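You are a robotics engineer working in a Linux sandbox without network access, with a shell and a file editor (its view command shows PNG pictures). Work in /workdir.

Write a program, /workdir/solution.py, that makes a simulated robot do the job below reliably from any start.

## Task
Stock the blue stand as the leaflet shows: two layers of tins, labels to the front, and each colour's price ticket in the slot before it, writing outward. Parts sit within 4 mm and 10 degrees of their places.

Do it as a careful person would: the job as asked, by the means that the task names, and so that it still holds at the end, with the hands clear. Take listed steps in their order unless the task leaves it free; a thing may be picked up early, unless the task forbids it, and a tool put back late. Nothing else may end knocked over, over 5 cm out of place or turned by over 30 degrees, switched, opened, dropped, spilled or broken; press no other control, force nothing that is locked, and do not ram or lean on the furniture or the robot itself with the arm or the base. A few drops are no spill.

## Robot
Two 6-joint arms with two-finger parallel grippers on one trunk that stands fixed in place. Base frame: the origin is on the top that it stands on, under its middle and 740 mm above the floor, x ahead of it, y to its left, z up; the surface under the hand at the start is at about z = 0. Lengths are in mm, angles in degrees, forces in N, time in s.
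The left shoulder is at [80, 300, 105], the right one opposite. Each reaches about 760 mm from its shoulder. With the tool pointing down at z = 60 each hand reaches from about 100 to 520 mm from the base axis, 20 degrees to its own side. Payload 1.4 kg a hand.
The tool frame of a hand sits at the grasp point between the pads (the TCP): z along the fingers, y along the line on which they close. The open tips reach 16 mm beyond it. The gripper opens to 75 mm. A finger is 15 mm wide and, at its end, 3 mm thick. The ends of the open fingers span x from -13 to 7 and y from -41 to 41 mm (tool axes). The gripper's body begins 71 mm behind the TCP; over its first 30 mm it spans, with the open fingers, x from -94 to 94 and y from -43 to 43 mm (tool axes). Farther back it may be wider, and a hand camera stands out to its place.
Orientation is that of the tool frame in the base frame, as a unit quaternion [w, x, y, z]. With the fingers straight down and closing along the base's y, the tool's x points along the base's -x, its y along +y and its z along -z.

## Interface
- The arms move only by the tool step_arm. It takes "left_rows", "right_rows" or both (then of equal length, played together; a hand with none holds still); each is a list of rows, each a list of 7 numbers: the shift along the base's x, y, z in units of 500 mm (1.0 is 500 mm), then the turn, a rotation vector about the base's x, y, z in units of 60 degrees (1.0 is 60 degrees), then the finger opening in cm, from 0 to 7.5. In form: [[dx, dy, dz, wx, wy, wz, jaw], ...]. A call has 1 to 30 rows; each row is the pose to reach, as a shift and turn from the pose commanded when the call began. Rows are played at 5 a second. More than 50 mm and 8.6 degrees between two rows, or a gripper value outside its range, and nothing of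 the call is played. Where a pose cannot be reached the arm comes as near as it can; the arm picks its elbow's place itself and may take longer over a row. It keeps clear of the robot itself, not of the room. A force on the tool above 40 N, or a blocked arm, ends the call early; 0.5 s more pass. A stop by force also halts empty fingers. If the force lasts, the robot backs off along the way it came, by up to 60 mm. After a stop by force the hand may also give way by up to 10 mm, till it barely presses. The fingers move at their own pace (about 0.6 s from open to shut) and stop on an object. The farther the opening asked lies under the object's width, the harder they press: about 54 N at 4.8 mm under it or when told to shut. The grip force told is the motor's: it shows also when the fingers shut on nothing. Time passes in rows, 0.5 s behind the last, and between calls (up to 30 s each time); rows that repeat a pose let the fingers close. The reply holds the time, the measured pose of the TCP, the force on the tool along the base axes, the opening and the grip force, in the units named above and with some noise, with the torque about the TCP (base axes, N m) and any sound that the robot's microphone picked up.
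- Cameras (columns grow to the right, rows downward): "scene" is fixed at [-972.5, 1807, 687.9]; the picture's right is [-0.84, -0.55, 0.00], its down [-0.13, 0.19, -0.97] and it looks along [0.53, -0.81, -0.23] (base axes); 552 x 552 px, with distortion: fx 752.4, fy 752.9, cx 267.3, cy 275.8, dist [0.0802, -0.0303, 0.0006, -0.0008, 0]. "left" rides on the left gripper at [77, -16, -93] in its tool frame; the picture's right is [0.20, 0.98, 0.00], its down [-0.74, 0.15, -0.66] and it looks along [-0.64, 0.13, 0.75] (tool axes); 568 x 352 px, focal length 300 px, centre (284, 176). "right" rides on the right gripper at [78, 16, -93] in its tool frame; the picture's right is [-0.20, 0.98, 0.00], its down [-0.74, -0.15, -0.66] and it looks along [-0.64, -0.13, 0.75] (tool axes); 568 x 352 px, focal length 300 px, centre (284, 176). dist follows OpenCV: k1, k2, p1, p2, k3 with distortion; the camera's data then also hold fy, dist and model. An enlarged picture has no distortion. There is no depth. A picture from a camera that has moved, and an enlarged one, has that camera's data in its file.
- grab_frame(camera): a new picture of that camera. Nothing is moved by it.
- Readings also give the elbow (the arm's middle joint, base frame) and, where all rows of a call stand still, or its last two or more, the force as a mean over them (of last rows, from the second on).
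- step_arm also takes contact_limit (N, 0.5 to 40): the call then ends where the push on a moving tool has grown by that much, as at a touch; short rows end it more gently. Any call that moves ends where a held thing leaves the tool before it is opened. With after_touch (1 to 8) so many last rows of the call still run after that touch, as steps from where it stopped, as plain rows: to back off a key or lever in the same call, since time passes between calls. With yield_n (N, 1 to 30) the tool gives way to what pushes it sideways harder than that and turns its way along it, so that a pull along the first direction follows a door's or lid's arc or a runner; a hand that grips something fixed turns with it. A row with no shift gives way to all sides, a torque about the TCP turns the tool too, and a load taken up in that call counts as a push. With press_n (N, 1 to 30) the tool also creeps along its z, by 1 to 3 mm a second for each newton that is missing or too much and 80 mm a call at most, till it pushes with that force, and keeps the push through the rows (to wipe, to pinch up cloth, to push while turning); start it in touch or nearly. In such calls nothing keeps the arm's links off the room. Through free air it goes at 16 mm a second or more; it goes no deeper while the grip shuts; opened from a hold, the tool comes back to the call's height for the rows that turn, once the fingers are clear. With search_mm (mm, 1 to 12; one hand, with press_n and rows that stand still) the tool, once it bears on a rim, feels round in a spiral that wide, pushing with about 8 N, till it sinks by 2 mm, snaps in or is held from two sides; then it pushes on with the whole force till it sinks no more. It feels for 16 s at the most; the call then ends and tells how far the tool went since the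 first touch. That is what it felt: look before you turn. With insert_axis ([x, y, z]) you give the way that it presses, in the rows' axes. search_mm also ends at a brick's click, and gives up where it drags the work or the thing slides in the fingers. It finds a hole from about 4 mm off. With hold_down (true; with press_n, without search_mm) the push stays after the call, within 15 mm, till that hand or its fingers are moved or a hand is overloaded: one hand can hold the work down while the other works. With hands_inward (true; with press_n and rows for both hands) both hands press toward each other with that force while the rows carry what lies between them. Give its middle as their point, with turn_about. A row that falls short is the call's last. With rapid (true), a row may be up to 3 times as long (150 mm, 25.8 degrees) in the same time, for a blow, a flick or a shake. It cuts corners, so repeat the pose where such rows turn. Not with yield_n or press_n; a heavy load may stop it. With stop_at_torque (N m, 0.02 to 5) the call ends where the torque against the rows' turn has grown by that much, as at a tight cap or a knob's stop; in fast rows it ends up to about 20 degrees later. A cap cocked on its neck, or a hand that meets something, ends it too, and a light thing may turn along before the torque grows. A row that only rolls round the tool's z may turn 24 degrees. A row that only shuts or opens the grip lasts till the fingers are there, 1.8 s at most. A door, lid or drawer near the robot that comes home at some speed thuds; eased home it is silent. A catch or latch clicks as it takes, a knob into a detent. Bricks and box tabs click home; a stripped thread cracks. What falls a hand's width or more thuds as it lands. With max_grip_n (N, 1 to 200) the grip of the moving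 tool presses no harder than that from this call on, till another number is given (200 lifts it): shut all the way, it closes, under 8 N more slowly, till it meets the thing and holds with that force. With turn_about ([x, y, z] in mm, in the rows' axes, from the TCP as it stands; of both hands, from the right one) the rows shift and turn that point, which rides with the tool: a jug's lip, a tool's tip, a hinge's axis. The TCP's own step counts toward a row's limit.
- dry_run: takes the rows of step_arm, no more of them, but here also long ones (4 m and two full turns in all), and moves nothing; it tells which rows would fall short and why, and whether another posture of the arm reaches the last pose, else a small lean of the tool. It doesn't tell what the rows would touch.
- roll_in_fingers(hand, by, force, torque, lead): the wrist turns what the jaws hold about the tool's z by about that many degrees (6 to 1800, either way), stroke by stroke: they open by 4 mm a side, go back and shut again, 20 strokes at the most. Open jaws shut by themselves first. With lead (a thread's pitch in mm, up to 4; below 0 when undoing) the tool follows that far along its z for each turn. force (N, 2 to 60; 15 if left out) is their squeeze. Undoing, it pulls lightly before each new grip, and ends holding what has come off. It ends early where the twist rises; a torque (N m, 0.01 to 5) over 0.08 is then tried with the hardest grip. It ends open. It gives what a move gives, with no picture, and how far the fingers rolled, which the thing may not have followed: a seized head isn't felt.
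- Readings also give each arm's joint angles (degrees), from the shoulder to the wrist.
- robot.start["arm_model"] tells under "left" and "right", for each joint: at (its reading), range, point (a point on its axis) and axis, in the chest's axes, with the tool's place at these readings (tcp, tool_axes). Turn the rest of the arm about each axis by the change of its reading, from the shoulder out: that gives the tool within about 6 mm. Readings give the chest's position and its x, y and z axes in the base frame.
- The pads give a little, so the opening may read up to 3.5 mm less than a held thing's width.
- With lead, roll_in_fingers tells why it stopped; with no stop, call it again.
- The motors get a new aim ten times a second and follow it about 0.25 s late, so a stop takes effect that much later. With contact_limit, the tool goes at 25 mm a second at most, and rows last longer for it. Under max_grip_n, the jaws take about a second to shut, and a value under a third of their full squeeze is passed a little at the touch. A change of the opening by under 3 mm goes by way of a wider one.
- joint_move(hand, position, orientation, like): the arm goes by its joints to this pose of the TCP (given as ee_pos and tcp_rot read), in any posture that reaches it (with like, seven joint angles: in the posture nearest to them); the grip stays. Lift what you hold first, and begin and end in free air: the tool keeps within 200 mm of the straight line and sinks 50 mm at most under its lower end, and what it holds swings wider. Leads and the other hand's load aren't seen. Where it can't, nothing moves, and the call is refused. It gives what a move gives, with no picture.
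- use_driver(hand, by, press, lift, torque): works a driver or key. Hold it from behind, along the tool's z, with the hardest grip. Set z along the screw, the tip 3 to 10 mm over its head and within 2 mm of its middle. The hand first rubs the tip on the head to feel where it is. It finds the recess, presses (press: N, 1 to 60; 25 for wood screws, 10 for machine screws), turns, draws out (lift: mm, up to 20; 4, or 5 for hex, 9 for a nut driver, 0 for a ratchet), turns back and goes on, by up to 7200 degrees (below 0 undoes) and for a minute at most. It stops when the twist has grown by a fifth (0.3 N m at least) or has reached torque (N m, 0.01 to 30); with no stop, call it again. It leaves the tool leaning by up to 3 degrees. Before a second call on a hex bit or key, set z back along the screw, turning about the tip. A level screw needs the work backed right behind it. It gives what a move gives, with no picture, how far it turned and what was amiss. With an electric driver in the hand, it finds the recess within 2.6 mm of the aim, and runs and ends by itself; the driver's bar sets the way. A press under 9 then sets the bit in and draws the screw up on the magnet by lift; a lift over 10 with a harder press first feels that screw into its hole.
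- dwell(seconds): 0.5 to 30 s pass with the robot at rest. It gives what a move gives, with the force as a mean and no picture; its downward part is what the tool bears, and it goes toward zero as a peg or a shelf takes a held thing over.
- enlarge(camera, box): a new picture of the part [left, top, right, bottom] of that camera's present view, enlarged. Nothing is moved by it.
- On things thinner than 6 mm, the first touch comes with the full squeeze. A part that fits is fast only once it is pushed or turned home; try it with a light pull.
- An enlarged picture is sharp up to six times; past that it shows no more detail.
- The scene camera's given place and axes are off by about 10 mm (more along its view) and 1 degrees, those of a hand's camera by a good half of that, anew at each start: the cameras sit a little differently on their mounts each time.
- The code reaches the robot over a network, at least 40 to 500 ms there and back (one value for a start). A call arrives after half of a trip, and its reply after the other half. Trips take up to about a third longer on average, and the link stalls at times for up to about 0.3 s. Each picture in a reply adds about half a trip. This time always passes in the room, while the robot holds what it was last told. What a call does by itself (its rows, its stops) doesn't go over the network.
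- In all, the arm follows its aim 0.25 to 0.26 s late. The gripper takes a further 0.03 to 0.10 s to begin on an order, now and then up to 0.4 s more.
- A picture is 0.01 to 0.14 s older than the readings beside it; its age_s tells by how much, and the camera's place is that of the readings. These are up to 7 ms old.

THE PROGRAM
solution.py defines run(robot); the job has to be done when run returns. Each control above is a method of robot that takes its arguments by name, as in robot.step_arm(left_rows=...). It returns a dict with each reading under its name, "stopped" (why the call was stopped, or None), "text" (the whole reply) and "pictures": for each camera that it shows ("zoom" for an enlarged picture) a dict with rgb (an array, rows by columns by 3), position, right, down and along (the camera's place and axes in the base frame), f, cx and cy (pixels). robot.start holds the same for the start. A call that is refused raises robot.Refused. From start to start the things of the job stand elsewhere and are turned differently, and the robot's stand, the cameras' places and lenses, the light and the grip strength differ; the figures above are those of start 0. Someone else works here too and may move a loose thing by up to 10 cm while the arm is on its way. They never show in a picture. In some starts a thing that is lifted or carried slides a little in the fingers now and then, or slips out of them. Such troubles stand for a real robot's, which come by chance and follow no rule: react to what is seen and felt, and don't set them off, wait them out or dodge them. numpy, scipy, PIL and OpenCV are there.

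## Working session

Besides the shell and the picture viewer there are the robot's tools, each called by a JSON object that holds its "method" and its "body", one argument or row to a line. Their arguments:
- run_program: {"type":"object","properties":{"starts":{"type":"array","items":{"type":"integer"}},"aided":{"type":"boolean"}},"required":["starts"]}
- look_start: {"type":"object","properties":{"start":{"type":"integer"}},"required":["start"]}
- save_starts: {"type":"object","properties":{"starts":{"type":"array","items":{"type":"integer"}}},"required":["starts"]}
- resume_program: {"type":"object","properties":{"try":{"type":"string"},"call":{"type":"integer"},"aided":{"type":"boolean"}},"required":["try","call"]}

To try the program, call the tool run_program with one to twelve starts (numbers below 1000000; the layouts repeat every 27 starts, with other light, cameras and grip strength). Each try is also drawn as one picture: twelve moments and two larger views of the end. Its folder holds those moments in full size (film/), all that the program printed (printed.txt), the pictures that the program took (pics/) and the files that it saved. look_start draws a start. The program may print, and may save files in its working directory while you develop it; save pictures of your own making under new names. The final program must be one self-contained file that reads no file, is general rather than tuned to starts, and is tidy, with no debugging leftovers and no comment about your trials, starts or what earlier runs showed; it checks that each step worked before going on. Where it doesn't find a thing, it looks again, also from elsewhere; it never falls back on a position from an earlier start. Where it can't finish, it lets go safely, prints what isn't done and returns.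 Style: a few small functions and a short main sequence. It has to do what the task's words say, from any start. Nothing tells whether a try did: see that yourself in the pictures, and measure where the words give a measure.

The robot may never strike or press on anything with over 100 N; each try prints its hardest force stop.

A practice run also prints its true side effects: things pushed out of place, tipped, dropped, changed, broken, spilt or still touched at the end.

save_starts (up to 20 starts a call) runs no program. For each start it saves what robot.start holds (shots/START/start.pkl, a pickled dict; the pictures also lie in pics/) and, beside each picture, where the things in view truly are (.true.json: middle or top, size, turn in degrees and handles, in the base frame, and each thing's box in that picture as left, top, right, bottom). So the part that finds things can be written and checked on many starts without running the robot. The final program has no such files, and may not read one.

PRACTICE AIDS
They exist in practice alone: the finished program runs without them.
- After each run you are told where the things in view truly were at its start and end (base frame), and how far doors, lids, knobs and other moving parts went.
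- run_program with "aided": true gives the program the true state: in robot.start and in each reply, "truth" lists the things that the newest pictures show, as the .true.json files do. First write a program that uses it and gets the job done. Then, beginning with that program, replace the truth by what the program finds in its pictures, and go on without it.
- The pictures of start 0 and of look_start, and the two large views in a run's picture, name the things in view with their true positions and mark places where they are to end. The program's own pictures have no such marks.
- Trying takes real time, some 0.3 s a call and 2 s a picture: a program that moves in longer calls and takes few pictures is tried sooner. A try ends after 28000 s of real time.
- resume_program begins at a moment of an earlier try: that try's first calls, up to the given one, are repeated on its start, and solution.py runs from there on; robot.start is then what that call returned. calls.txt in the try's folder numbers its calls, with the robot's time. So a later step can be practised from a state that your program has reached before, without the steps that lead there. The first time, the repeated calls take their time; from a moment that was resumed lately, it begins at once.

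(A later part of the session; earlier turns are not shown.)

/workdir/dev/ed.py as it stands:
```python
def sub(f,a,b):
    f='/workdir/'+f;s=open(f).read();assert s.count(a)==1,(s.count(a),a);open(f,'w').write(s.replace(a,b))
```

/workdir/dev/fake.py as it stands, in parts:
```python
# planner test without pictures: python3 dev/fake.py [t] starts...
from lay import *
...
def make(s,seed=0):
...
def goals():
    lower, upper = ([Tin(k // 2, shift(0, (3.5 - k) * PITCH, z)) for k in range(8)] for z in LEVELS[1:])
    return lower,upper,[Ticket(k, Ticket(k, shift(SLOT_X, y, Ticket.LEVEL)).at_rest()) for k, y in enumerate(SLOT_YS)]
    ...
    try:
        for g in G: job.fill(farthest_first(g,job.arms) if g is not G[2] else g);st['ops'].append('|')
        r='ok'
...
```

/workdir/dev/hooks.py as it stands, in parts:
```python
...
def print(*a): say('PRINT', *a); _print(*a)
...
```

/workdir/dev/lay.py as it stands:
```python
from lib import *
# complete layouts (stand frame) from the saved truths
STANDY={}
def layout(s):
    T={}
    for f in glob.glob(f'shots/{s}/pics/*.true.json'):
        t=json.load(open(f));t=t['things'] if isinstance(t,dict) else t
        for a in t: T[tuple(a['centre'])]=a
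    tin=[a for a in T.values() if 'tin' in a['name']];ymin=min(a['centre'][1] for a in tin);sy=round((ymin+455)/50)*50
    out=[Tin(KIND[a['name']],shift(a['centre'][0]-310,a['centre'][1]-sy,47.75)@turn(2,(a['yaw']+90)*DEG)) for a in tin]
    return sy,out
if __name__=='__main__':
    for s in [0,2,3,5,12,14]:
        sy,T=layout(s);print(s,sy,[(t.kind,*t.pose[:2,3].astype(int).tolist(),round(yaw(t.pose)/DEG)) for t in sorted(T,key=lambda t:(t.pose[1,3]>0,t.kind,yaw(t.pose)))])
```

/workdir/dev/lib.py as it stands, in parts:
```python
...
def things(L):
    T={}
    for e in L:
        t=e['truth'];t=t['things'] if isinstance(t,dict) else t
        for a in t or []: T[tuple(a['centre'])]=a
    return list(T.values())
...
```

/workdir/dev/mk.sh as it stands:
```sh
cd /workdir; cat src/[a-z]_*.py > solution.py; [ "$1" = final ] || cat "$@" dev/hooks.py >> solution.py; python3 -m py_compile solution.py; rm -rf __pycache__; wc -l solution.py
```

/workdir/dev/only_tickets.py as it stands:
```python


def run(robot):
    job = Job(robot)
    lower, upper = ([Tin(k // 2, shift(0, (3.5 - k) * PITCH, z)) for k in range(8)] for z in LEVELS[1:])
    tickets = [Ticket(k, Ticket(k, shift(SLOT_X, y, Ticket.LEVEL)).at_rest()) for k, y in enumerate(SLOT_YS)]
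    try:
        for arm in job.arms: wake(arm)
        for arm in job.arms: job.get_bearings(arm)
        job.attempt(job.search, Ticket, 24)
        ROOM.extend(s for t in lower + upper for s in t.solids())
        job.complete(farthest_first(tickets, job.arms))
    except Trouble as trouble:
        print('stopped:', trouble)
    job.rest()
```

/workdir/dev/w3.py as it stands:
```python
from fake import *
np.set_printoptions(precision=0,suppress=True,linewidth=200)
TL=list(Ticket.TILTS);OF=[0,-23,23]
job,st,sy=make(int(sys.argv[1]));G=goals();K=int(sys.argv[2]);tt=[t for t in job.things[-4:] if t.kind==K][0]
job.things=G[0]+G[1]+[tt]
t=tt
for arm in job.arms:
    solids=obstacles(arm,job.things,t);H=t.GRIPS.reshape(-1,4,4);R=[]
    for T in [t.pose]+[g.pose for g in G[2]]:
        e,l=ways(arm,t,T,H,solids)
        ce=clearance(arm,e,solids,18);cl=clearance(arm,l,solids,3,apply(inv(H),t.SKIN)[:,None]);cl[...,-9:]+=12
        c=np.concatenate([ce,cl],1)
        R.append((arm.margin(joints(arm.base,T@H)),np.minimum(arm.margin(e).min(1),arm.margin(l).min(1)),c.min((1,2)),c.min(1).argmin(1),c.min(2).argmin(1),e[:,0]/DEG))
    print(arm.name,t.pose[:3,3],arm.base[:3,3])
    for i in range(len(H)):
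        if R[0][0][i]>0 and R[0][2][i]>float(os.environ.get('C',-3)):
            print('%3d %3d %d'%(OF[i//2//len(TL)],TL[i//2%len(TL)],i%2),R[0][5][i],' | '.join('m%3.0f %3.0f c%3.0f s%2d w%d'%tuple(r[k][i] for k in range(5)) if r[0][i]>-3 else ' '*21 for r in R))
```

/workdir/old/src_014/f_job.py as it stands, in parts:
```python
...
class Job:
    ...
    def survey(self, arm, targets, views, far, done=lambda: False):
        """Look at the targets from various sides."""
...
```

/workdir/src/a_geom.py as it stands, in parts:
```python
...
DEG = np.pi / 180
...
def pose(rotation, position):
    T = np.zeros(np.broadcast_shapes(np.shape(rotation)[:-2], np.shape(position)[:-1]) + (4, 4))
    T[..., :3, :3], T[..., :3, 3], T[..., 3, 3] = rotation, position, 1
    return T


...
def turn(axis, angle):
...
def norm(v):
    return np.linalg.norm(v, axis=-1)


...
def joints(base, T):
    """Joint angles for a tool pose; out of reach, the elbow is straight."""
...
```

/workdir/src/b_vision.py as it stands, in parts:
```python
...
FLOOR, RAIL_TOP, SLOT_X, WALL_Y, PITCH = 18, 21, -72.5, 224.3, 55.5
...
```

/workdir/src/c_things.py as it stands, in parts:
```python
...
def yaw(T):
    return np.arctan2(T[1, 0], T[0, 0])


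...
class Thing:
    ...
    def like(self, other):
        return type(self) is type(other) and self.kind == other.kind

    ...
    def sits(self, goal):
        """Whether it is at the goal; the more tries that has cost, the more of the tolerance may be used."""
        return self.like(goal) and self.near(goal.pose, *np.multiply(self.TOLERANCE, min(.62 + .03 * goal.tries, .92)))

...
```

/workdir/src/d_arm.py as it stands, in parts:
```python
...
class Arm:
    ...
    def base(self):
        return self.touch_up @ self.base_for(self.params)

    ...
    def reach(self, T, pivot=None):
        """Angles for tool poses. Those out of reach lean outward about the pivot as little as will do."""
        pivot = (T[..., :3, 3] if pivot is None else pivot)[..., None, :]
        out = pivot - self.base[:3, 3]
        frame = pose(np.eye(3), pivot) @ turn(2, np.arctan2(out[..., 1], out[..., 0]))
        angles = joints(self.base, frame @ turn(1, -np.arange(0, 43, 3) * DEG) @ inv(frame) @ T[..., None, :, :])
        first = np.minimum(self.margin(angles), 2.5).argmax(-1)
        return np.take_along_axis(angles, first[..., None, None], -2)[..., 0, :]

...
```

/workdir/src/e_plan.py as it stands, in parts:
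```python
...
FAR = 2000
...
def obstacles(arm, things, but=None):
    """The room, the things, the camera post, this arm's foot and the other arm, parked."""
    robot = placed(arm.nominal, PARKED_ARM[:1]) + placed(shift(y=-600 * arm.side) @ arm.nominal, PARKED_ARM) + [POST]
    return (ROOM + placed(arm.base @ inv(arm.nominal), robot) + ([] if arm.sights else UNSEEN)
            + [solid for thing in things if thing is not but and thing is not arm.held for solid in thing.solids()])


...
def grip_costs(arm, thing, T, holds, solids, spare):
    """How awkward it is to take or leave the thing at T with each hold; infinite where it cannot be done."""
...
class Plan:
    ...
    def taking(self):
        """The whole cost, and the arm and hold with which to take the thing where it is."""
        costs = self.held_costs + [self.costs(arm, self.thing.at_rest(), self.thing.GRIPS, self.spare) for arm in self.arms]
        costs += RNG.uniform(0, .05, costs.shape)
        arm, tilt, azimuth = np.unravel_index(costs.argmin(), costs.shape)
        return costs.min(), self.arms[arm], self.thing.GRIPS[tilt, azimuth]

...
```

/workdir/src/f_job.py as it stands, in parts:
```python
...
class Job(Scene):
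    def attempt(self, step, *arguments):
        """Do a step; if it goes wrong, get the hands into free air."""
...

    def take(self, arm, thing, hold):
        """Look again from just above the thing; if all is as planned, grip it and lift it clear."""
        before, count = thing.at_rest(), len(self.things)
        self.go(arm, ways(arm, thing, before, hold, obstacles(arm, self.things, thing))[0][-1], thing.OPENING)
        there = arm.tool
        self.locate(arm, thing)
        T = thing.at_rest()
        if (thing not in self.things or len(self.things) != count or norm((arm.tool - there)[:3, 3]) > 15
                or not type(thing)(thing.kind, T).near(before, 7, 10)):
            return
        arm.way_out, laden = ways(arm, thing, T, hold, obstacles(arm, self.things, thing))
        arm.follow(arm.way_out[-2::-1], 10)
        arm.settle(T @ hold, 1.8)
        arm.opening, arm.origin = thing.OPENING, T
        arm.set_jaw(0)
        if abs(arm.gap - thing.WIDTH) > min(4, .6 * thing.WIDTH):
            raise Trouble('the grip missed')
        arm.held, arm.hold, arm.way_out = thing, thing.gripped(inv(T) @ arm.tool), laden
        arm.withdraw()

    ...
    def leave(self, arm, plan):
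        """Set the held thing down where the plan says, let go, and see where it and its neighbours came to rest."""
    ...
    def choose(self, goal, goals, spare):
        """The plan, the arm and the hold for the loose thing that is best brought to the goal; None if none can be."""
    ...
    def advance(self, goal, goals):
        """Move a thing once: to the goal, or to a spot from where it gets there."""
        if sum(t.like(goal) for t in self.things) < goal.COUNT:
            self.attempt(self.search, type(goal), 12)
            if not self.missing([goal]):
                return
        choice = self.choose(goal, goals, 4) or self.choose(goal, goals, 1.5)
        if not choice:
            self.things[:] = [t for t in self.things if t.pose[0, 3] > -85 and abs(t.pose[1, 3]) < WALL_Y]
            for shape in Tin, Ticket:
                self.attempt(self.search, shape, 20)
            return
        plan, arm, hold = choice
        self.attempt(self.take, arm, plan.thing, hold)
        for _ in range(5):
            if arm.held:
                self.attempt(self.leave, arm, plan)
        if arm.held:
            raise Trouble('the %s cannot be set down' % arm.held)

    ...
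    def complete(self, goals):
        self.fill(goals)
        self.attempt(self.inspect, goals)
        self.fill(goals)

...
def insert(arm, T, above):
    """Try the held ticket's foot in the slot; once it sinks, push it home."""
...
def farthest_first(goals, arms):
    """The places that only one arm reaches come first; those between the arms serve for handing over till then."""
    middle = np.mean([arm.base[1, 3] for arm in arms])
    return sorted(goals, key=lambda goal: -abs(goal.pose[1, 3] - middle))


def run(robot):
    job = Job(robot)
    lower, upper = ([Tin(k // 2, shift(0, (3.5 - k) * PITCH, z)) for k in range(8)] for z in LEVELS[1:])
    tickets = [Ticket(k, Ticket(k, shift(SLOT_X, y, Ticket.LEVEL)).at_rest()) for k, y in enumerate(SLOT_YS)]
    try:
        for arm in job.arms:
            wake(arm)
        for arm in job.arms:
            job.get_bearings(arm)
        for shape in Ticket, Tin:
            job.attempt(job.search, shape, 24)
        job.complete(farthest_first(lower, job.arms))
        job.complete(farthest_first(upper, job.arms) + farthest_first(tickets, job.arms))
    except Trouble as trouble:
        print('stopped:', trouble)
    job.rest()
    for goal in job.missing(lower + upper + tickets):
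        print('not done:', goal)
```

```bash
cd /workdir && export OMP_NUM_THREADS=1 && sed -i 's/c=np.concatenate(\[ce,cl\],1)/c=np.concatenate([ce,cl[...,:60]],1)/' dev/w3.py; BX=70 python3 dev/w3.py 23 2;BX=70 python3 dev/w3.py 2 2
```

```text
left [-168. -161.   29.] [-240.  401.  105.]
 23  45 0 [-80.  32.  75.  28.  10.  10.] m 55  30 c -1 s48 w0 | m 21  21 c 14 s21 w0 | m 34  34 c 11 s53 w0 | m 56  54 c 11 s53 w0 | m 47  29 c 11 s53 w0
right [-168. -161.   29.] [-240. -196.  105.]
  0 -40 1 [ 66.   6. 123.  89.  13. -16.] m 12  -8 c  3 s31 w7 |                       |                       | m  6   3 c-15 s 4 w0 | m 18  -6 c-27 s 4 w0
  0 -30 1 [ 63.  -5. 125.  88.  11. -20.] m 14  -6 c  6 s17 w0 |                       | m -1   3 c  4 s 3 w4 | m 13   3 c-13 s 4 w0 | m 22  -3 c-18 s 4 w0
  0 -20 1 [ 60. -16. 128.  86.   9. -25.] m 15  -3 c  6 s27 w7 |                       | m  9   3 c -3 s 4 w0 | m 20   3 c-13 s 4 w0 | m 25   1 c-23 s11 w0
  0 -10 1 [ 55. -27. 130.  86.   5. -31.] m 16   0 c  0 s31 w0 | m  3   3 c 14 s53 w0 | m 20   3 c -0 s11 w0 | m 26   3 c -7 s11 w0 | m 27   3 c-11 s13 w0
-23 -30 1 [ 60. -10. 130.  88.  13. -23.] m 14  -6 c -2 s27 w7 |                       | m  3   3 c -4 s 4 w0 | m 15   4 c-14 s 4 w0 | m 24  -2 c-32 s 4 w0
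 23 -40 1 [ 68.  11. 117.  90.  12. -14.] m 11  -9 c 13 s16 w0 |                       |                       | m  3   3 c-10 s 3 w0 | m 16  -6 c-17 s 4 w0
 23 -30 1 [ 66.   0. 121.  88.  10. -18.] m 14  -6 c 14 s16 w0 |                       |                       | m 11   3 c-12 s 4 w0 | m 20  -3 c-26 s 4 w0
 23 -20 1 [ 63. -11. 124.  85.   8. -22.] m 16  -2 c 10 s58 w0 |                       | m  6   3 c 11 s 4 w5 | m 18   3 c-11 s 4 w0 | m 24   1 c-16 s 4 w0
 23 -10 1 [ 59. -22. 127.  84.   5. -27.] m 18   1 c  1 s58 w0 |                       | m 17   3 c -0 s 4 w0 | m 25   3 c -4 s11 w0 | m 27   3 c-15 s12 w0
left [-156. -154.   29.] [-240.  448.  105.]
 23  40 0 [-79.  47.  47.  47.  13.  16.] m 27   9 c -1 s44 w0 | m 29  29 c 16 s33 w0 | m 48  48 c 13 s53 w0 | m 59  43 c 13 s53 w0 | m 15   3 c  2 s 4 w8
 23  45 0 [-78.  43.  58.  37.  15.  15.] m 38  15 c  3 s44 w0 | m 25  25 c 14 s21 w0 | m 42  42 c 11 s53 w0 | m 57  51 c 11 s53 w0 | m 28  15 c  3 s 4 w8
right [-156. -154.   29.] [-240. -151.  105.]
  0 -40 0 [-68.  -3. 132.  87. -20.  25.] m 15  -8 c  3 s43 w0 |                       | m  1   1 c-23 s12 w0 | m 20   2 c-33 s 5 w0 | m 20  -6 c 11 s22 w0
  0 -40 1 [ 53.   1. 128.  88.  18. -22.] m 14  -8 c  9 s31 w7 |                       |                       | m 11   1 c-19 s 4 w0 | m 23  -6 c-31 s 4 w0
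  0 -30 1 [ 50. -10. 130.  87.  15. -28.] m 15  -6 c  7 s31 w0 |                       | m  6   3 c -2 s 3 w0 | m 17   3 c-17 s 4 w0 | m 25  -3 c-27 s 4 w0
  0 -20 1 [ 44. -22. 131.  87.  12. -35.] m 15  -3 c -2 s52 w0 | m -2   3 c 14 s16 w0 | m 15   5 c -6 s 4 w0 | m 22   4 c-19 s 4 w0 | m 27  -1 c-25 s12 w0
-23 -40 1 [ 49.  -3. 132.  87.  20. -25.] m 15  -7 c -0 s52 w0 |                       | m  0   3 c -4 s 3 w0 | m 14   3 c-17 s 4 w0 | m 26  -5 c-31 s 4 w0
-23 -30 0 [-68. -10. 129.  87. -15.  27.] m 15  -6 c  8 s53 w7 |                       | m  4   3 c-23 s12 w0 | m 22   1 c-29 s 5 w0 | m 21  -3 c 12 s20 w0
-23 -20 0 [-63. -21. 131.  86. -12.  34.] m 15  -4 c  1 s53 w0 |                       | m -3   0 c -0 s12 w4 | m 23   3 c-28 s13 w0 | m 25   0 c 14 s32 w0
 23 -40 1 [ 56.   6. 123.  88.  16. -20.] m 13  -8 c 13 s16 w0 |                       |                       | m  9  -1 c-12 s 3 w0 | m 21  -7 c-26 s 4 w0
 23 -30 1 [ 53.  -5. 126.  87.  13. -24.] m 15  -6 c 14 s16 w0 |                       | m  2   4 c  8 s 3 w0 | m 15   3 c-17 s 4 w0 | m 24  -4 c-30 s 4 w0
 23 -20 1 [ 49. -16. 128.  86.  10. -30.] m 16  -2 c 10 s58 w0 |                       | m 12   3 c  9 s 4 w0 | m 21   3 c-15 s 4 w0 | m 26  -1 c-17 s 4 w0
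 23 -10 1 [ 43. -27. 130.  85.   6. -38.] m 17   1 c  1 s58 w0 | m  8   3 c 15 s16 w0 | m 21   4 c  0 s 4 w0 | m 27   3 c -7 s11 w0 | m 27   2 c-14 s13 w0
```

```bash
cd /workdir && export OMP_NUM_THREADS=1 && python3 - <<'E'
import sys;sys.path.insert(0,'dev')
from ed import sub
sub('src/d_arm.py',"""        out = pivot - self.base[:3, 3]
        frame = pose(np.eye(3), pivot) @ turn(2, np.arctan2(out[..., 1], out[..., 0]))
""","""        frame = pose(np.eye(3), pivot) @ turn(2, yaw(self.base) + joints(self.base, T)[..., :1])
""")
sub('dev/fake.py',"if g is not G[2] else g)","if g is not G[2] else [g[2],g[3],g[1],g[0]])")
E
sh dev/mk.sh final; for bx in 55 65 72 80; do echo $bx; BX=$bx python3 dev/fake.py t 1 2 4 6 9 10 12 13 15 16 18 23 2>&1 | cut -c1-200; done
```

```text
1253 solution.py
55
1 -50 ok 7 115s cpu 1s | | YL35 OR15 rL15 gL15 |
2 -150 ok 7 106s cpu 1s | | YR5 OR10 rL15 gL20 |
4 -50 ok 7 116s cpu 1s | | YL30 OR15 rR15 gL15 |
6 -150 ok 8 127s cpu 2s | | YR-10 YR10 OR10 rR15 gR15 |
9 -150 ok 8 147s cpu 2s | | YR-10 YR10 OR10 rL15 gR10 |
10 -50 ok 7 124s cpu 1s | | YL30 OR15 rL15 gR15 |
12 -150 ok 7 98s cpu 1s | | YR10 OR10 rR15 gR15 |
13 -100 ok 7 96s cpu 1s | | YR15 OR15 rR15 gR15 |
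15 -150 ok 7 116s cpu 1s | | YR15 OR10 rL15 gR5 |
16 -150 ok 8 135s cpu 1s | | YR-10 YR15 OR10 rL15 gL25 |
18 -100 ok 7 107s cpu 1s | | YR10 OR15 rR15 gL15 |
23 -100 ok 7 115s cpu 1s | | YL40 OR15 rL15 gL15 |
65
1 -50 FAIL 'no way' yellow ticket at y -55, z 28 3 0s cpu 0s | | !
2 -150 ok 8 133s cpu 1s | | YR-20 YR15 OR10 rL15 gL30 |
4 -50 ok 7 117s cpu 1s | | YL40 OR15 rR15 gL15 |
6 -150 ok 7 116s cpu 1s | | YR0 OR10 rL15 gL40 |
9 -150 ok 7 116s cpu 1s | | YR0 OR10 rR15 gL40 |
10 -50 ok 7 114s cpu 1s | | YL30 OR15 rL15 gL15 |
12 -150 ok 7 119s cpu 1s | | YR5 OR10 rL15 gR15 |
13 -100 ok 7 106s cpu 1s | | YR15 OR15 rL15 gL15 |
15 -150 ok 7 96s cpu 1s | | YR5 OR10 rR15 gR5 |
16 -150 ok 8 141s cpu 1s | | YR-10 YR10 OR10 rL15 gL25 |
18 -100 ok 7 97s cpu 1s | | YR10 OR15 rR15 gR5 |
23 -100 ok 8 154s cpu 1s | | YR-20 YL15 OR15 rL15 gL15 |
72
1 -50 FAIL 'no way' yellow ticket at y -55, z 28 3 0s cpu 0s | | !
2 -150 ok 8 134s cpu 1s | | YR-20 YR15 OR10 rL15 gL35 |
4 -50 ok 7 118s cpu 1s | | YL40 OR15 rR15 gL10 |
6 -150 ok 8 144s cpu 1s | | YR-10 YR10 OR10 rR15 gL40 |
9 -150 ok 8 141s cpu 1s | | YR-10 YR10 OR10 rR15 gL40 |
10 -50 ok 7 124s cpu 1s | | YL30 OR15 rL15 gR15 |
12 -150 ok 8 156s cpu 2s | | YR-10 YR10 OR10 rL15 gR25 |
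13 -100 ok 7 95s cpu 1s | | YR15 OR10 rR15 gR15 |
15 -150 ok 7 109s cpu 1s | | YR10 OR10 rL15 gL15 |
16 -150 ok 8 145s cpu 1s | | YR-20 YR10 OR10 rR15 gL40 |
18 -100 ok 7 118s cpu 1s | | YL40 OR15 rR15 gL15 |
23 -100 ok 8 153s cpu 1s | | YR-20 YL15 OR15 rL15 gL15 |
80
1 -50 FAIL 'no way' yellow ticket at y -55, z 28 3 0s cpu 0s | | !
2 -150 ok 9 135s cpu 1s | | ! YR-20 YR15 OR10 rR15 gL35 |
4 -50 ok 8 115s cpu 1s | | ! YL40 OR15 rL15 gL15 |
6 -150 ok 8 143s cpu 1s | | YR-10 YR10 OR10 rL15 gL40 |
9 -150 ok 8 143s cpu 1s | | YR-10 YR10 OR10 rL15 gL40 |
10 -50 ok 7 117s cpu 1s | | YL30 OR15 rL15 gL15 |
12 -150 ok 8 148s cpu 2s | | YR-10 YR10 OR10 rR15 gL25 |
13 -100 ok 7 120s cpu 1s | | YL30 OR15 rR15 gL15 |
15 -150 ok 8 132s cpu 1s | | YR-20 YR15 OR10 rL15 gL25 |
16 -150 FAIL 'no way' yellow ticket at y -55, z 28 3 0s cpu 0s | | !
18 -100 ok 7 116s cpu 1s | | YL40 OR15 rL15 gL15 |
23 -100 ok 8 137s cpu 1s | | YR-20 YR15 OR15 rR15 gL15 |
```

```bash
cd /workdir && export OMP_NUM_THREADS=1 && BX=70 python3 dev/w3.py 1 2;BX=80 python3 dev/w3.py 16 2
```

```text
left [-165. -198.   29.] [-240.  353.  105.]
 23  40 0 [-79.  34.  70.  38.  11.  13.] m 50  22 c -0 s48 w0 | m 22  22 c 16 s33 w0 | m 31  31 c 13 s53 w0 | m 51  51 c 13 s53 w0 | m 55  37 c 13 s53 w0
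 23  45 0 [-79.  30.  78.  28.  12.  12.] m 58  33 c  7 s44 w0 | m 20  20 c 14 s21 w0 | m 27  27 c 11 s53 w0 | m 46  46 c 11 s53 w0 | m 61  47 c 11 s53 w0
right [-165. -198.   29.] [-240. -252.  105.]
  0 -40 1 [ 66.  10. 118.  90.  12. -14.] m 11   2 c 13 s16 w0 |                       |                       | m -2   3 c -9 s 4 w0 | m 12   3 c-21 s 4 w0
  0 -30 1 [ 64.  -0. 121.  88.  10. -18.] m 14   3 c 14 s16 w0 |                       |                       | m  7   3 c-10 s 4 w0 | m 18   3 c-18 s 4 w0
  0 -20 1 [ 61. -11. 124.  85.   8. -22.] m 16   3 c 10 s58 w0 |                       | m  0   3 c  1 s 4 w0 | m 15   3 c -7 s 4 w0 | m 23   3 c-20 s 4 w0
  0 -10 1 [ 57. -22. 128.  84.   5. -27.] m 18   3 c  1 s58 w0 |                       | m 13   3 c -1 s 4 w0 | m 24   5 c -5 s11 w0 | m 27   4 c-10 s12 w0
-23 -40 1 [ 64.   6. 123.  89.  13. -16.] m 12   3 c  5 s31 w7 |                       |                       | m  2   4 c -7 s 4 w0 | m 15   3 c-17 s 4 w0
-23 -30 1 [ 61.  -5. 126.  88.  11. -20.] m 14   3 c  5 s17 w0 |                       |                       | m 10   3 c -9 s 4 w0 | m 20   3 c-22 s 4 w0
-23 -20 1 [ 58. -17. 128.  86.   9. -25.] m 15   3 c  5 s19 w0 |                       | m  5   4 c -7 s 4 w0 | m 17   4 c-13 s 4 w0 | m 24   3 c-21 s 4 w0
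-23 -10 1 [ 53. -28. 131.  86.   5. -31.] m 16   3 c -2 s31 w0 |                       | m 16   3 c  0 s 4 w0 | m 25   3 c  1 s 4 w0 | m 27   4 c-13 s12 w0
 23 -40 1 [ 67.  15. 112.  92.  11. -13.] m 10   1 c 13 s16 w0 |                       |                       |                       | m 10   4 c-13 s 3 w0
 23 -30 1 [ 66.   4. 116.  88.   9. -16.] m 14   3 c 14 s16 w0 |                       |                       | m  4   3 c -7 s 4 w0 | m 16   3 c-18 s 4 w0
 23 -20 1 [ 64.  -6. 120.  85.   7. -19.] m 17   3 c 10 s58 w0 |                       |                       | m 13   3 c -8 s 4 w0 | m 22   3 c-15 s 4 w0
 23 -10 1 [ 61. -17. 124.  82.   4. -23.] m 20   3 c  1 s58 w0 |                       | m  9   3 c  1 s 4 w0 | m 22   4 c  0 s 4 w0 | m 27   3 c -6 s11 w0
left [-155. -161.   29.] [-230.  453.  105.]
right [-155. -161.   29.] [-230. -148.  105.]
  0 -30 0 [-65. -12. 131.  88. -14.  26.] m 13  -1 c -2 s43 w7 |                       |                       | m 19   3 c-34 s14 w0 | m 21   3 c 13 s32 w0
-23 -40 0 [-72.   5. 124.  89. -15.  18.] m 12  -4 c  4 s43 w7 |                       | m 10   7 c-33 s14 w0 | m 21   1 c -1 s 3 w0 | m 16  -0 c  6 s20 w0
-23 -30 0 [-69.  -7. 127.  87. -13.  23.] m 14  -1 c  5 s43 w7 |                       | m  3  -1 c-23 s12 w0 | m 21   3 c-26 s 5 w0 | m 20   3 c 12 s20 w0
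-23 -20 0 [-65. -18. 129.  86. -10.  28.] m 14   1 c  5 s43 w7 |                       |                       | m 22   3 c-29 s13 w0 | m 23   3 c 14 s32 w0
 23 -40 1 [ 60.   2. 127.  88.  16. -20.] m 13  -4 c  4 s17 w0 |                       |                       | m  8   3 c-12 s 3 w0 | m 19  -2 c-25 s 4 w0
 23 -30 1 [ 57. -10. 129.  87.  14. -25.] m 13  -2 c  4 s27 w0 |                       | m  2   3 c  7 s 3 w0 | m 14   3 c-15 s 4 w0 | m 22   0 c-30 s 4 w0
```

```bash
cd /workdir && export OMP_NUM_THREADS=1 && python3 - <<'E'
import sys;sys.path.insert(0,'dev')
from ed import sub
sub('src/f_job.py',"""        choice = self.choose(goal, goals, 4) or self.choose(goal, goals, 1.5)
        if not choice:
            self.things[:] = [t for t in self.things if t.pose[0, 3] > -85 and abs(t.pose[1, 3]) < WALL_Y]
            for shape in Tin, Ticket:
                self.attempt(self.search, shape, 20)
            return
        plan, arm, hold = choice
""","""        choice = next(filter(None, (self.choose(goal, goals, spare) for spare in (4, 1.5, 0)[:goal.tries + 1])), None)
        if not choice:
            goals.append(goals.pop(goals.index(goal)))
            if goal.tries > 1:
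                self.survey()
            return
        plan, arm, hold = choice
""")
sub('src/f_job.py','''        """Move a thing once: to the goal, or to a spot from where it gets there."""''','''        """Move a thing once: to the goal, or to a spot from where it gets there. Failing that, put the goal off."""''')
sub('src/f_job.py','''    def take(self, arm, thing, hold):''','''    def survey(self):
        """Find all that is not on the stand anew."""
        self.things[:] = [t for t in self.things if t.pose[0, 3] > -85 and abs(t.pose[1, 3]) < WALL_Y]
        for shape in Ticket, Tin:
            self.attempt(self.search, shape, 24)

    def take(self, arm, thing, hold):''')
sub('src/f_job.py','''def run(robot):''','''def tightest_first(goals, arms, things):
    """The ticket nearest to an arm's foot comes first, while the other slots are free for gripping it anew."""
    gaps = [[norm((t.pose - arm.base)[:2, 3]) for t in things if t.like(goal) for arm in arms] for goal in goals]
    return [goals[k] for k in np.argsort([min(gap, default=FAR) for gap in gaps])]


def run(robot):''')
sub('src/f_job.py','''        for shape in Ticket, Tin:
            job.attempt(job.search, shape, 24)
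        job.complete(farthest_first(lower, job.arms))
        job.complete(farthest_first(upper, job.arms) + farthest_first(tickets, job.arms))
''','''            job.discover_rest
''')
sub('src/f_job.py','''            job.discover_rest
''','''        for shape in Ticket, Tin:
            job.attempt(job.search, shape, 24)
        job.complete(farthest_first(lower, job.arms))
        job.complete(farthest_first(upper, job.arms))
        job.complete(tightest_first(tickets, job.arms, job.things) + upper)
''')
sub('dev/fake.py',"else [g[2],g[3],g[1],g[0]])","else tightest_first(g,job.arms,job.things))")
sub('dev/only_tickets.py',"farthest_first(tickets, job.arms)","tightest_first(tickets, job.arms, job.things)")
E
sh dev/mk.sh final; for bx in 65 80; do echo $bx; BX=$bx python3 dev/fake.py t 1 16 2>&1 | cut -c1-200; done
(python3 dev/fake.py $(cut -d' ' -f1-13 dev/all.txt) > dev/o1.txt 2>&1 &  python3 dev/fake.py $(cut -d' ' -f14- dev/all.txt) > dev/o2.txt 2>&1; wait); cat dev/o1.txt dev/o2.txt | cut -c1-230
```

```text
1266 solution.py
65
1 -50 FAIL the yellow ticket at y -55, z 28 cannot be placed yellow ticket at y -55, z 28 45 414s cpu 8s | | ! gL15 OR15 rL15 ! ! YL45 ! ! YL45 ! ! YL45 ! ! YL45 ! ! YL45 ! ! YL45 ! ! YL45 ! ! YL45 ! 
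16 -150 ok 8 162s cpu 1s | | YR-10 YR10 gL25 OR10 rL15 |
80
1 -50 FAIL the yellow ticket at y -55, z 28 cannot be placed yellow ticket at y -55, z 28 45 422s cpu 8s | | ! gL15 OR15 rR15 ! ! YL45 ! ! YL45 ! ! YL45 ! ! YL45 ! ! YL45 ! ! YL45 ! ! YL45 ! ! YL45 ! 
16 -150 FAIL 'no way' yellow ticket at y -55, z 28 8 96s cpu 1s | | ! gL30 OR10 rL15 ! !
0 -50 ok 29 746s cpu 36s OL20 OR20 OL28 gR20 YL28 YR20 gR28 gL20 YL20 rR0 rR20 | OR20 OR28 OR20 gL20 YL28 YR20 gL10 YR28 YL28 rR20 rL20 | rR15 YR15 gL15 OR15 |
1 -50 FAIL the yellow ticket at y -55, z 28 cannot be placed yellow ticket at y -55, z 28 67 1028s cpu 42s OL20 OR20 OL28 gR20 YL20 gL-15 YL28 YR20 rR0 rR20 | OR20 OR28 OR20 gL20 YL20 YR20 gR36 gL20 YR36 YL28 rR20 rL28 | ! gL15 OR
2 -150 ok 38 787s cpu 37s OL20 OR20 OL20 OR20 YL20 YR20 YR28 rR10 rR20 gR20 gL20 | OR20 OR20 OR20 YR28 YL20 YR20 rR20 rR20 gL36 ! ! ! gR50 ! ! gR-30 ! ! gR36 | YR-20 YR15 gL15 OR10 rR15 |
3 50 ok 30 795s cpu 36s gR28 gL20 gR20 gL20 rR28 OL20 rR0 OL20 YL20 YL28 YL10 | gL20 gL10 rR36 OR20 rL28 OR20 OR20 YL28 YL20 YR-30 YR-30 YR28 | rL15 OL15 YR15 gL15 |
4 -50 ok 29 726s cpu 37s OL20 OR20 OL36 gR28 YL20 YR20 gL0 YL20 rR0 rR20 | OR20 OR28 OR20 gL20 YL28 YR20 gR36 gL20 YR36 YL28 rL20 rR28 | YL40 gL15 OR15 rR15 |
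5 50 ok 29 742s cpu 41s gR28 gL20 gR28 OL20 rR20 OL20 rR0 YL20 YL20 YL20 | gL20 gL20 OR20 rL20 OR20 OR20 rR28 YL0 YL28 YR-30 YR-30 YR28 | rL15 YL15 OL15 gL15 |
6 -150 FAIL 'no way' green tin at y 138, z 149 24 557s cpu 45s OL20 OR20 OR28 YR28 YL28 YR20 rR10 rR10 gR20 gL20 | OR20 OR10 OR20 YR28 YR-15 YR20 rR20 rR10 gR36 gL28 ! ! !
8 -150 ok 37 766s cpu 47s OL20 OR20 OL20 OR20 YL28 YR20 YL28 rR10 rR10 gR20 gL20 | OR20 OR20 YL20 YR20 YR-15 YR20 rR20 rL28 gL36 ! ! ! gR50 ! ! gR50 ! ! gR36 | YL25 gR15 rR15 OR10 |
9 -150 ok 31 797s cpu 52s OR36 OL20 OR20 YL20 YR20 YR28 rR20 rR20 gR20 gL20 | OR20 OR10 OR20 YR28 YL36 YR20 rR20 rL28 gL36 gR36 gR36 gR36 gR28 | YR-10 YR10 gL35 OR10 rR15 |
10 -50 ok 28 708s cpu 46s OL20 OR20 OL36 gR20 YL20 YR20 gL0 YL20 rR0 rR20 | OR20 OR20 gL20 YL20 YR20 gR36 gL20 YR28 YL28 rL20 rR20 | YL35 gL15 rR15 OR15 |
11 -50 ok 31 792s cpu 42s OL20 OR20 OL20 OR20 gR28 YL20 gR28 gL20 YL-15 YR20 rR0 rR20 | OR20 OR20 OR20 gL20 YL20 YR20 gL36 gR28 YR36 YL28 rL20 rR20 | rR15 YR15 OR15 gL15 |
12 -150 ok 31 728s cpu 35s OL20 OR20 OL20 OR20 YL28 YR20 YR28 rR20 rR20 gR20 gL20 | OR20 OR10 OR28 YR28 YR28 rR20 rR20 gR28 gL20 ! gL-15 ! gL28 | YR10 gR15 OR10 rL15 |
13 -100 ok 30 770s cpu 41s OL20 OR20 OL36 YL20 YR20 YL20 gR20 rR10 gR28 gR0 rR10 | OR20 OR-15 OR20 YL20 YR20 YR36 YL28 gL20 rR20 gL10 rL20 rL20 | YR15 gR15 rL5 OR15 |
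14 -50 ok 28 689s cpu 34s OL20 OR20 OL28 gR20 YL20 YR20 gR28 gL20 YR0 rR0 rR20 | OR20 OR20 gL20 YL28 gL28 YL36 YR20 rR20 rL36 rL28 | YL30 gL15 rL15 OR15 |
15 -150 ok 29 736s cpu 33s OL20 OR20 OL20 OR20 YL28 YR20 YR28 rR10 rR10 gR20 gL20 | OR20 OR10 OR20 YR28 YR28 rR20 rR20 gL36 gR36 gR36 gR28 | YR10 gL15 OR10 rL15 |
16 -150 ok 31 799s cpu 34s OR28 OL20 OR20 YL28 YR20 YR28 rR20 rR20 gR20 gL0 | OR20 OR10 OR28 YL20 YR20 YL20 YR20 rR20 rL28 gL20 gR36 gR36 gR28 | YR-10 YR10 gL25 OR10 rR15 |
17 -50 ok 30 770s cpu 35s OL20 OR20 OL28 gR28 YL20 gR28 gL20 YL28 YR20 rR0 rR20 | OR20 OR20 OR20 gL20 YL20 YR20 gL10 YR28 YL28 rR20 rL20 rL20 | YR15 rL15 gR15 OR15 |
18 -100 ok 30 770s cpu 39s OL20 OR20 OL20 OR20 YL20 YR20 YL20 gR20 rR10 gR36 gR10 rR10 | OR20 OR28 YL36 YR20 YR36 YL36 gL20 rR20 gL-15 gL20 rL28 | YL30 gL15 OR15 rL15 |
19 -50 ok 30 775s cpu 37s OL20 OR20 OL36 gR28 YL28 YR20 gR28 gL20 YL20 rR0 rR20 | OR20 OR20 OR20 gL20 YL20 YR20 gL10 YR36 YL28 rR20 rL20 rL20 | YR15 gL15 rL15 OR15 |
20 -150 ok 37 742s cpu 47s OL20 OR20 OL20 OR20 YL28 YR20 YR28 rR20 rR20 gR20 gL10 | OR20 OR28 YL20 YR20 YL20 YR20 rR20 rL28 gL20 ! ! ! gR50 ! ! gR50 ! ! gR36 | YR5 gR5 OR10 rR15 |
21 -50 ok 31 775s cpu 46s OL20 OR20 OL20 OR20 gR28 YL28 YR20 gR28 gL20 YL20 rR0 rR20 | OR20 OR20 OR20 gL20 YL20 YR20 gL20 YR36 YL28 rR20 rL20 rL28 | YL30 rR15 gR15 OR15 |
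22 -50 ok 30 750s cpu 48s OL20 OR20 OL28 gR28 YL20 YR20 gR28 gL20 YL20 rR0 rR20 | OR20 OR20 OR20 gL20 YL28 YR20 gL20 YR36 YL28 rR20 rL36 rL28 | YR15 gR10 rR10 OR15 |
23 -100 ok 31 799s cpu 52s OL20 OR20 OL20 OR20 YL28 YR20 YL20 gR20 rR10 gR28 gL0 rR10 | OR20 OR36 OR20 YL28 YR20 YR36 YL36 gL20 rR20 gL-15 gL20 rL28 | YR15 gR0 OR15 rL15 |
24 -150 ok 29 730s cpu 41s OL20 OR20 OL20 OR20 YL28 YR20 YR28 rR0 rR10 gR20 gL20 | OR20 OR36 OR28 YR28 YR28 rR20 rR20 gL28 gR36 gR36 gR28 | YR15 gL15 OR10 rR15 |
25 50 ok 28 749s cpu 37s gR28 gL20 gR28 OL20 rR20 OL20 rR0 YL20 YL20 YL10 | gL20 gL10 OR20 rL20 OR20 rR28 YL36 YL36 YR-30 YR-30 YR28 | rL15 YR15 OR15 gL15 |
26 -50 ok 29 761s cpu 35s OL20 OR20 OL28 gR28 YL28 YR20 gL0 YL20 rR0 rR20 | OR20 OR10 OR20 gL20 YL28 YR20 gR36 gL20 YR36 YL28 rR20 rL20 | YR15 gL15 rR15 OR15 |
```

```bash
cd /workdir && export OMP_NUM_THREADS=1 && python3 - <<'E'
import sys;sys.path.insert(0,'dev')
from ed import sub
sub('src/f_job.py',"middle = np.mean([arm.base[1, 3] for arm in arms])","middle = np.mean([arm.base[1, 3] for arm in arms]).clip(-60, 60)")
E
sh dev/mk.sh final; BX=65 python3 dev/fake.py t 1 2>&1 | cut -c1-200 | head -3
(python3 dev/fake.py 2 6 8 9 13 18 > dev/o1.txt 2>&1 &  python3 dev/fake.py 12 15 16 20 24 23 > dev/o2.txt 2>&1; wait); cat dev/o1.txt dev/o2.txt | cut -c1-230
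```

```text
1266 solution.py
1 -50 FAIL the yellow ticket at y -55, z 28 cannot be placed yellow ticket at y -55, z 28 45 414s cpu 11s | | ! gL15 OR15 rL15 ! ! YL45 ! ! YL45 ! ! YL45 ! ! YL45 ! ! YL45 ! ! YL45 ! ! YL45 ! ! YL45 !
2 -150 ok 30 774s cpu 41s OL20 OR20 OL20 OR20 YL20 YR20 gR20 YR28 gL0 rR10 rR10 | OR20 OR20 OR20 YR28 gL20 YL28 YR20 gR36 gL28 rR20 rL20 | YR-20 YR15 gL15 OR10 rR15 |
6 -150 FAIL 'no way' green tin at y 138, z 149 24 572s cpu 38s OL10 OR20 OR28 YR28 gR20 YL28 YR20 gR28 gL20 rR10 rR10 | OR20 OR10 OR20 YR28 gL20 YR-15 YR20 ! rR10 rL28 ! !
8 -150 ok 29 736s cpu 35s OL20 OR20 OL20 OR20 YL28 YR20 gR20 YL28 gL20 rR10 rR10 | OR20 OR20 YL20 YR20 gL36 YR-15 YR20 gR36 gL28 rR20 rL28 | YL25 gR15 rR15 OR10 |
9 -150 ok 30 783s cpu 37s OR36 OL20 OR20 YL20 YR20 gR20 YR28 gR28 gL20 rR20 rR10 | OR20 OR10 OR20 YR28 gL20 YL36 YR20 gL28 gR20 rR20 rL28 | YR-10 YR10 gL35 OR10 rL15 |
13 -100 ok 30 781s cpu 38s OL20 OR20 OL36 YL20 YR20 gR20 YL20 gR28 gL20 rR10 rR10 | OR20 OR-15 OR20 YL20 YR20 gL20 YR36 YL28 gL10 rR20 rL20 rL20 | YR15 gL15 rL15 OR15 |
18 -100 ok 29 752s cpu 41s OL20 OR20 OL20 OR20 YL20 YR20 gR20 YL20 gL-15 rR10 rR10 | OR20 OR28 YL36 YR20 gL20 YR36 YL36 gR36 gL20 rR20 rL28 | YL30 gR5 OR15 rL15 |
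12 -150 ok 31 743s cpu 43s OL20 OR20 OL20 OR20 YL28 YR20 gR20 YR28 gR28 gL20 rR20 rR10 | OR20 OR20 OR28 YR28 gL20 YL28 YR20 ! gL-15 gR28 rR20 rR20 | YR10 gR5 OR10 rR15 |
15 -150 ok 29 761s cpu 41s OL20 OR20 OL20 OR20 YL28 YR20 gR20 YR28 gR28 gL20 rR10 rR10 | OR20 OR10 OR20 YR28 gL20 YR28 gL28 gR20 rR10 rL20 | YR10 gL15 OR10 rL15 |
16 -150 ok 31 802s cpu 38s OR28 OL20 OR20 YL28 YR20 gR20 YR28 gR28 gL20 rR20 rR10 | OR20 OR10 OR28 YL20 YR20 gL20 YL28 YR20 gL28 gR20 rR20 rL28 | YR-10 YR10 gL25 OR10 rR15 |
20 -150 ok 29 730s cpu 36s OL20 OR20 OL20 OR20 YL28 YR20 gR20 YR28 gL10 rR20 rR10 | OR20 OR28 YL20 YR20 gL20 YL28 YR20 gR36 gL28 rR20 rL28 | YR5 gR5 OR10 rR15 |
24 -150 ok 29 731s cpu 36s OL20 OR20 OL20 OR20 YL28 YR20 gR20 YR28 gR28 gL20 rR0 rR10 | OR20 OR36 OR28 YR28 gL20 YL36 gL28 gR20 rL28 rR20 | YR15 gR15 OR10 rR15 |
23 -100 ok 31 783s cpu 45s OL20 OR20 OL20 OR20 YL28 YR20 gR20 YL20 gR28 gL20 rR10 rR10 | OR20 OR36 OR20 YL28 YR20 gL20 YR36 YL36 gL28 gR28 rR20 rL28 | YR15 gR0 OR15 rR15 |
```

```bash
cd /workdir && export OMP_NUM_THREADS=1 && cat > dev/w9.py <<'E'
from fake import *
np.set_printoptions(precision=0,suppress=True,linewidth=200)
job,st,sy=make(int(sys.argv[1]));G=goals();K=0
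loose=[t for t in job.things if isinstance(t,Tin) and t.kind==K and t.pose[1,3]<0]
arm=job.arms[1];print(arm.base[:3,3],arm.params[6:12]/DEG)
def table(t,T,things,spare):
    c=grip_costs(arm,t,T,t.GRIPS,obstacles(arm,things,t),spare)
    az=(np.arange(0,360,10)+yaw(T)/DEG+180)%360-180
    for tl,row in zip([-50, -30, -15, 0, 10, 20, 28, 36, 50],c): print('%3d'%tl,''.join('.' if np.isinf(v) else str(min(9,int(v))) for v in np.roll(row,18)))
for t in loose:
    print(t.pose[:3,3],yaw(t.pose)/DEG);table(t,t.pose,[t],4)
t=loose[0]
for nm,T,things in (('l1 139 gap',G[0][1].pose,[g for g in G[0] if g is not G[0][1] and g.kind!=1]),('l2 139 gap',G[1][1].pose,G[0]+[g for g in G[1] if g is not G[1][1]])):
    print(nm);table(t,T,things,4)
E
python3 dev/w9.py 6
```

```text
[-236. -147.  105.] [0. 0. 0. 4. 1. 1.]
[-120. -373.   48.] -33.0
-50 .0000..................0000000......
-30 ..000...............100000000.......
-15 ..0001.............1000000001.......
  0 ...000001.......100000000000........
 10 ....00000000000000000000000.........
 20 .....000000000000000000000..........
 28 ......0000000000000000001...........
 36 ......000000000000000001............
 50 ........0000000..000000.............
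[  31. -452.   48.] -20.0
-50 .........................000........
-30 ........................0000........
-15 .......................101..........
  0 ....................................
 10 ....................................
 20 ....................................
 28 ...........1........................
 36 .........10001......................
 50 .......00000000002..................
l1 139 gap
-50 ....................................
-30 ....................................
-15 ....................................
  0 ...........102............101.......
 10 ............1............10001......
 20 .........................00011......
 28 ........................2000112.....
 36 ........................200.........
 50 .........................10.........
l2 139 gap
-50 ....................................
-30 ....................................
-15 ....................................
  0 ....................................
 10 .........................3..........
 20 .........................2111.......
 28 ..........................211.......
 36 ....................................
 50 ....................................
```

```bash
cd /workdir && export OMP_NUM_THREADS=1 && cat > dev/w10.py <<'E'
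from fake import *
import traceback
job,st,sy=make(1);G=goals();job.things=G[0]+G[1]+job.things[-4:]
y=job.things[-1];job.things=[t for t in job.things if t is y or isinstance(t,Tin)]+[g for g in G[2] if g.kind!=2]
plan,arm,hold=job.choose(G[2][2],G[2],0);print(arm.name,hold.round(2),plan.taking()[0])
print(job.choose(G[2][2],G[2],1.5))
job.take(arm,y,hold);print(arm.held)
job.leave(arm,plan);print(y.pose.round(1),y.sits(G[2][2]))
E
BX=65 python3 dev/w10.py
```

```text
left [[-0.    1.    0.   -0.  ]
 [ 0.71  0.   -0.71 30.07]
 [-0.71  0.   -0.71 22.07]
 [ 0.    0.    0.    1.  ]] 14.549353493091653
None
yellow ticket at y -198, z 134
[[   1.     0.1    0.  -165.4]
 [  -0.1    1.     0.  -198.4]
 [   0.     0.     1.    29. ]
 [   0.     0.     0.     1. ]] False
```

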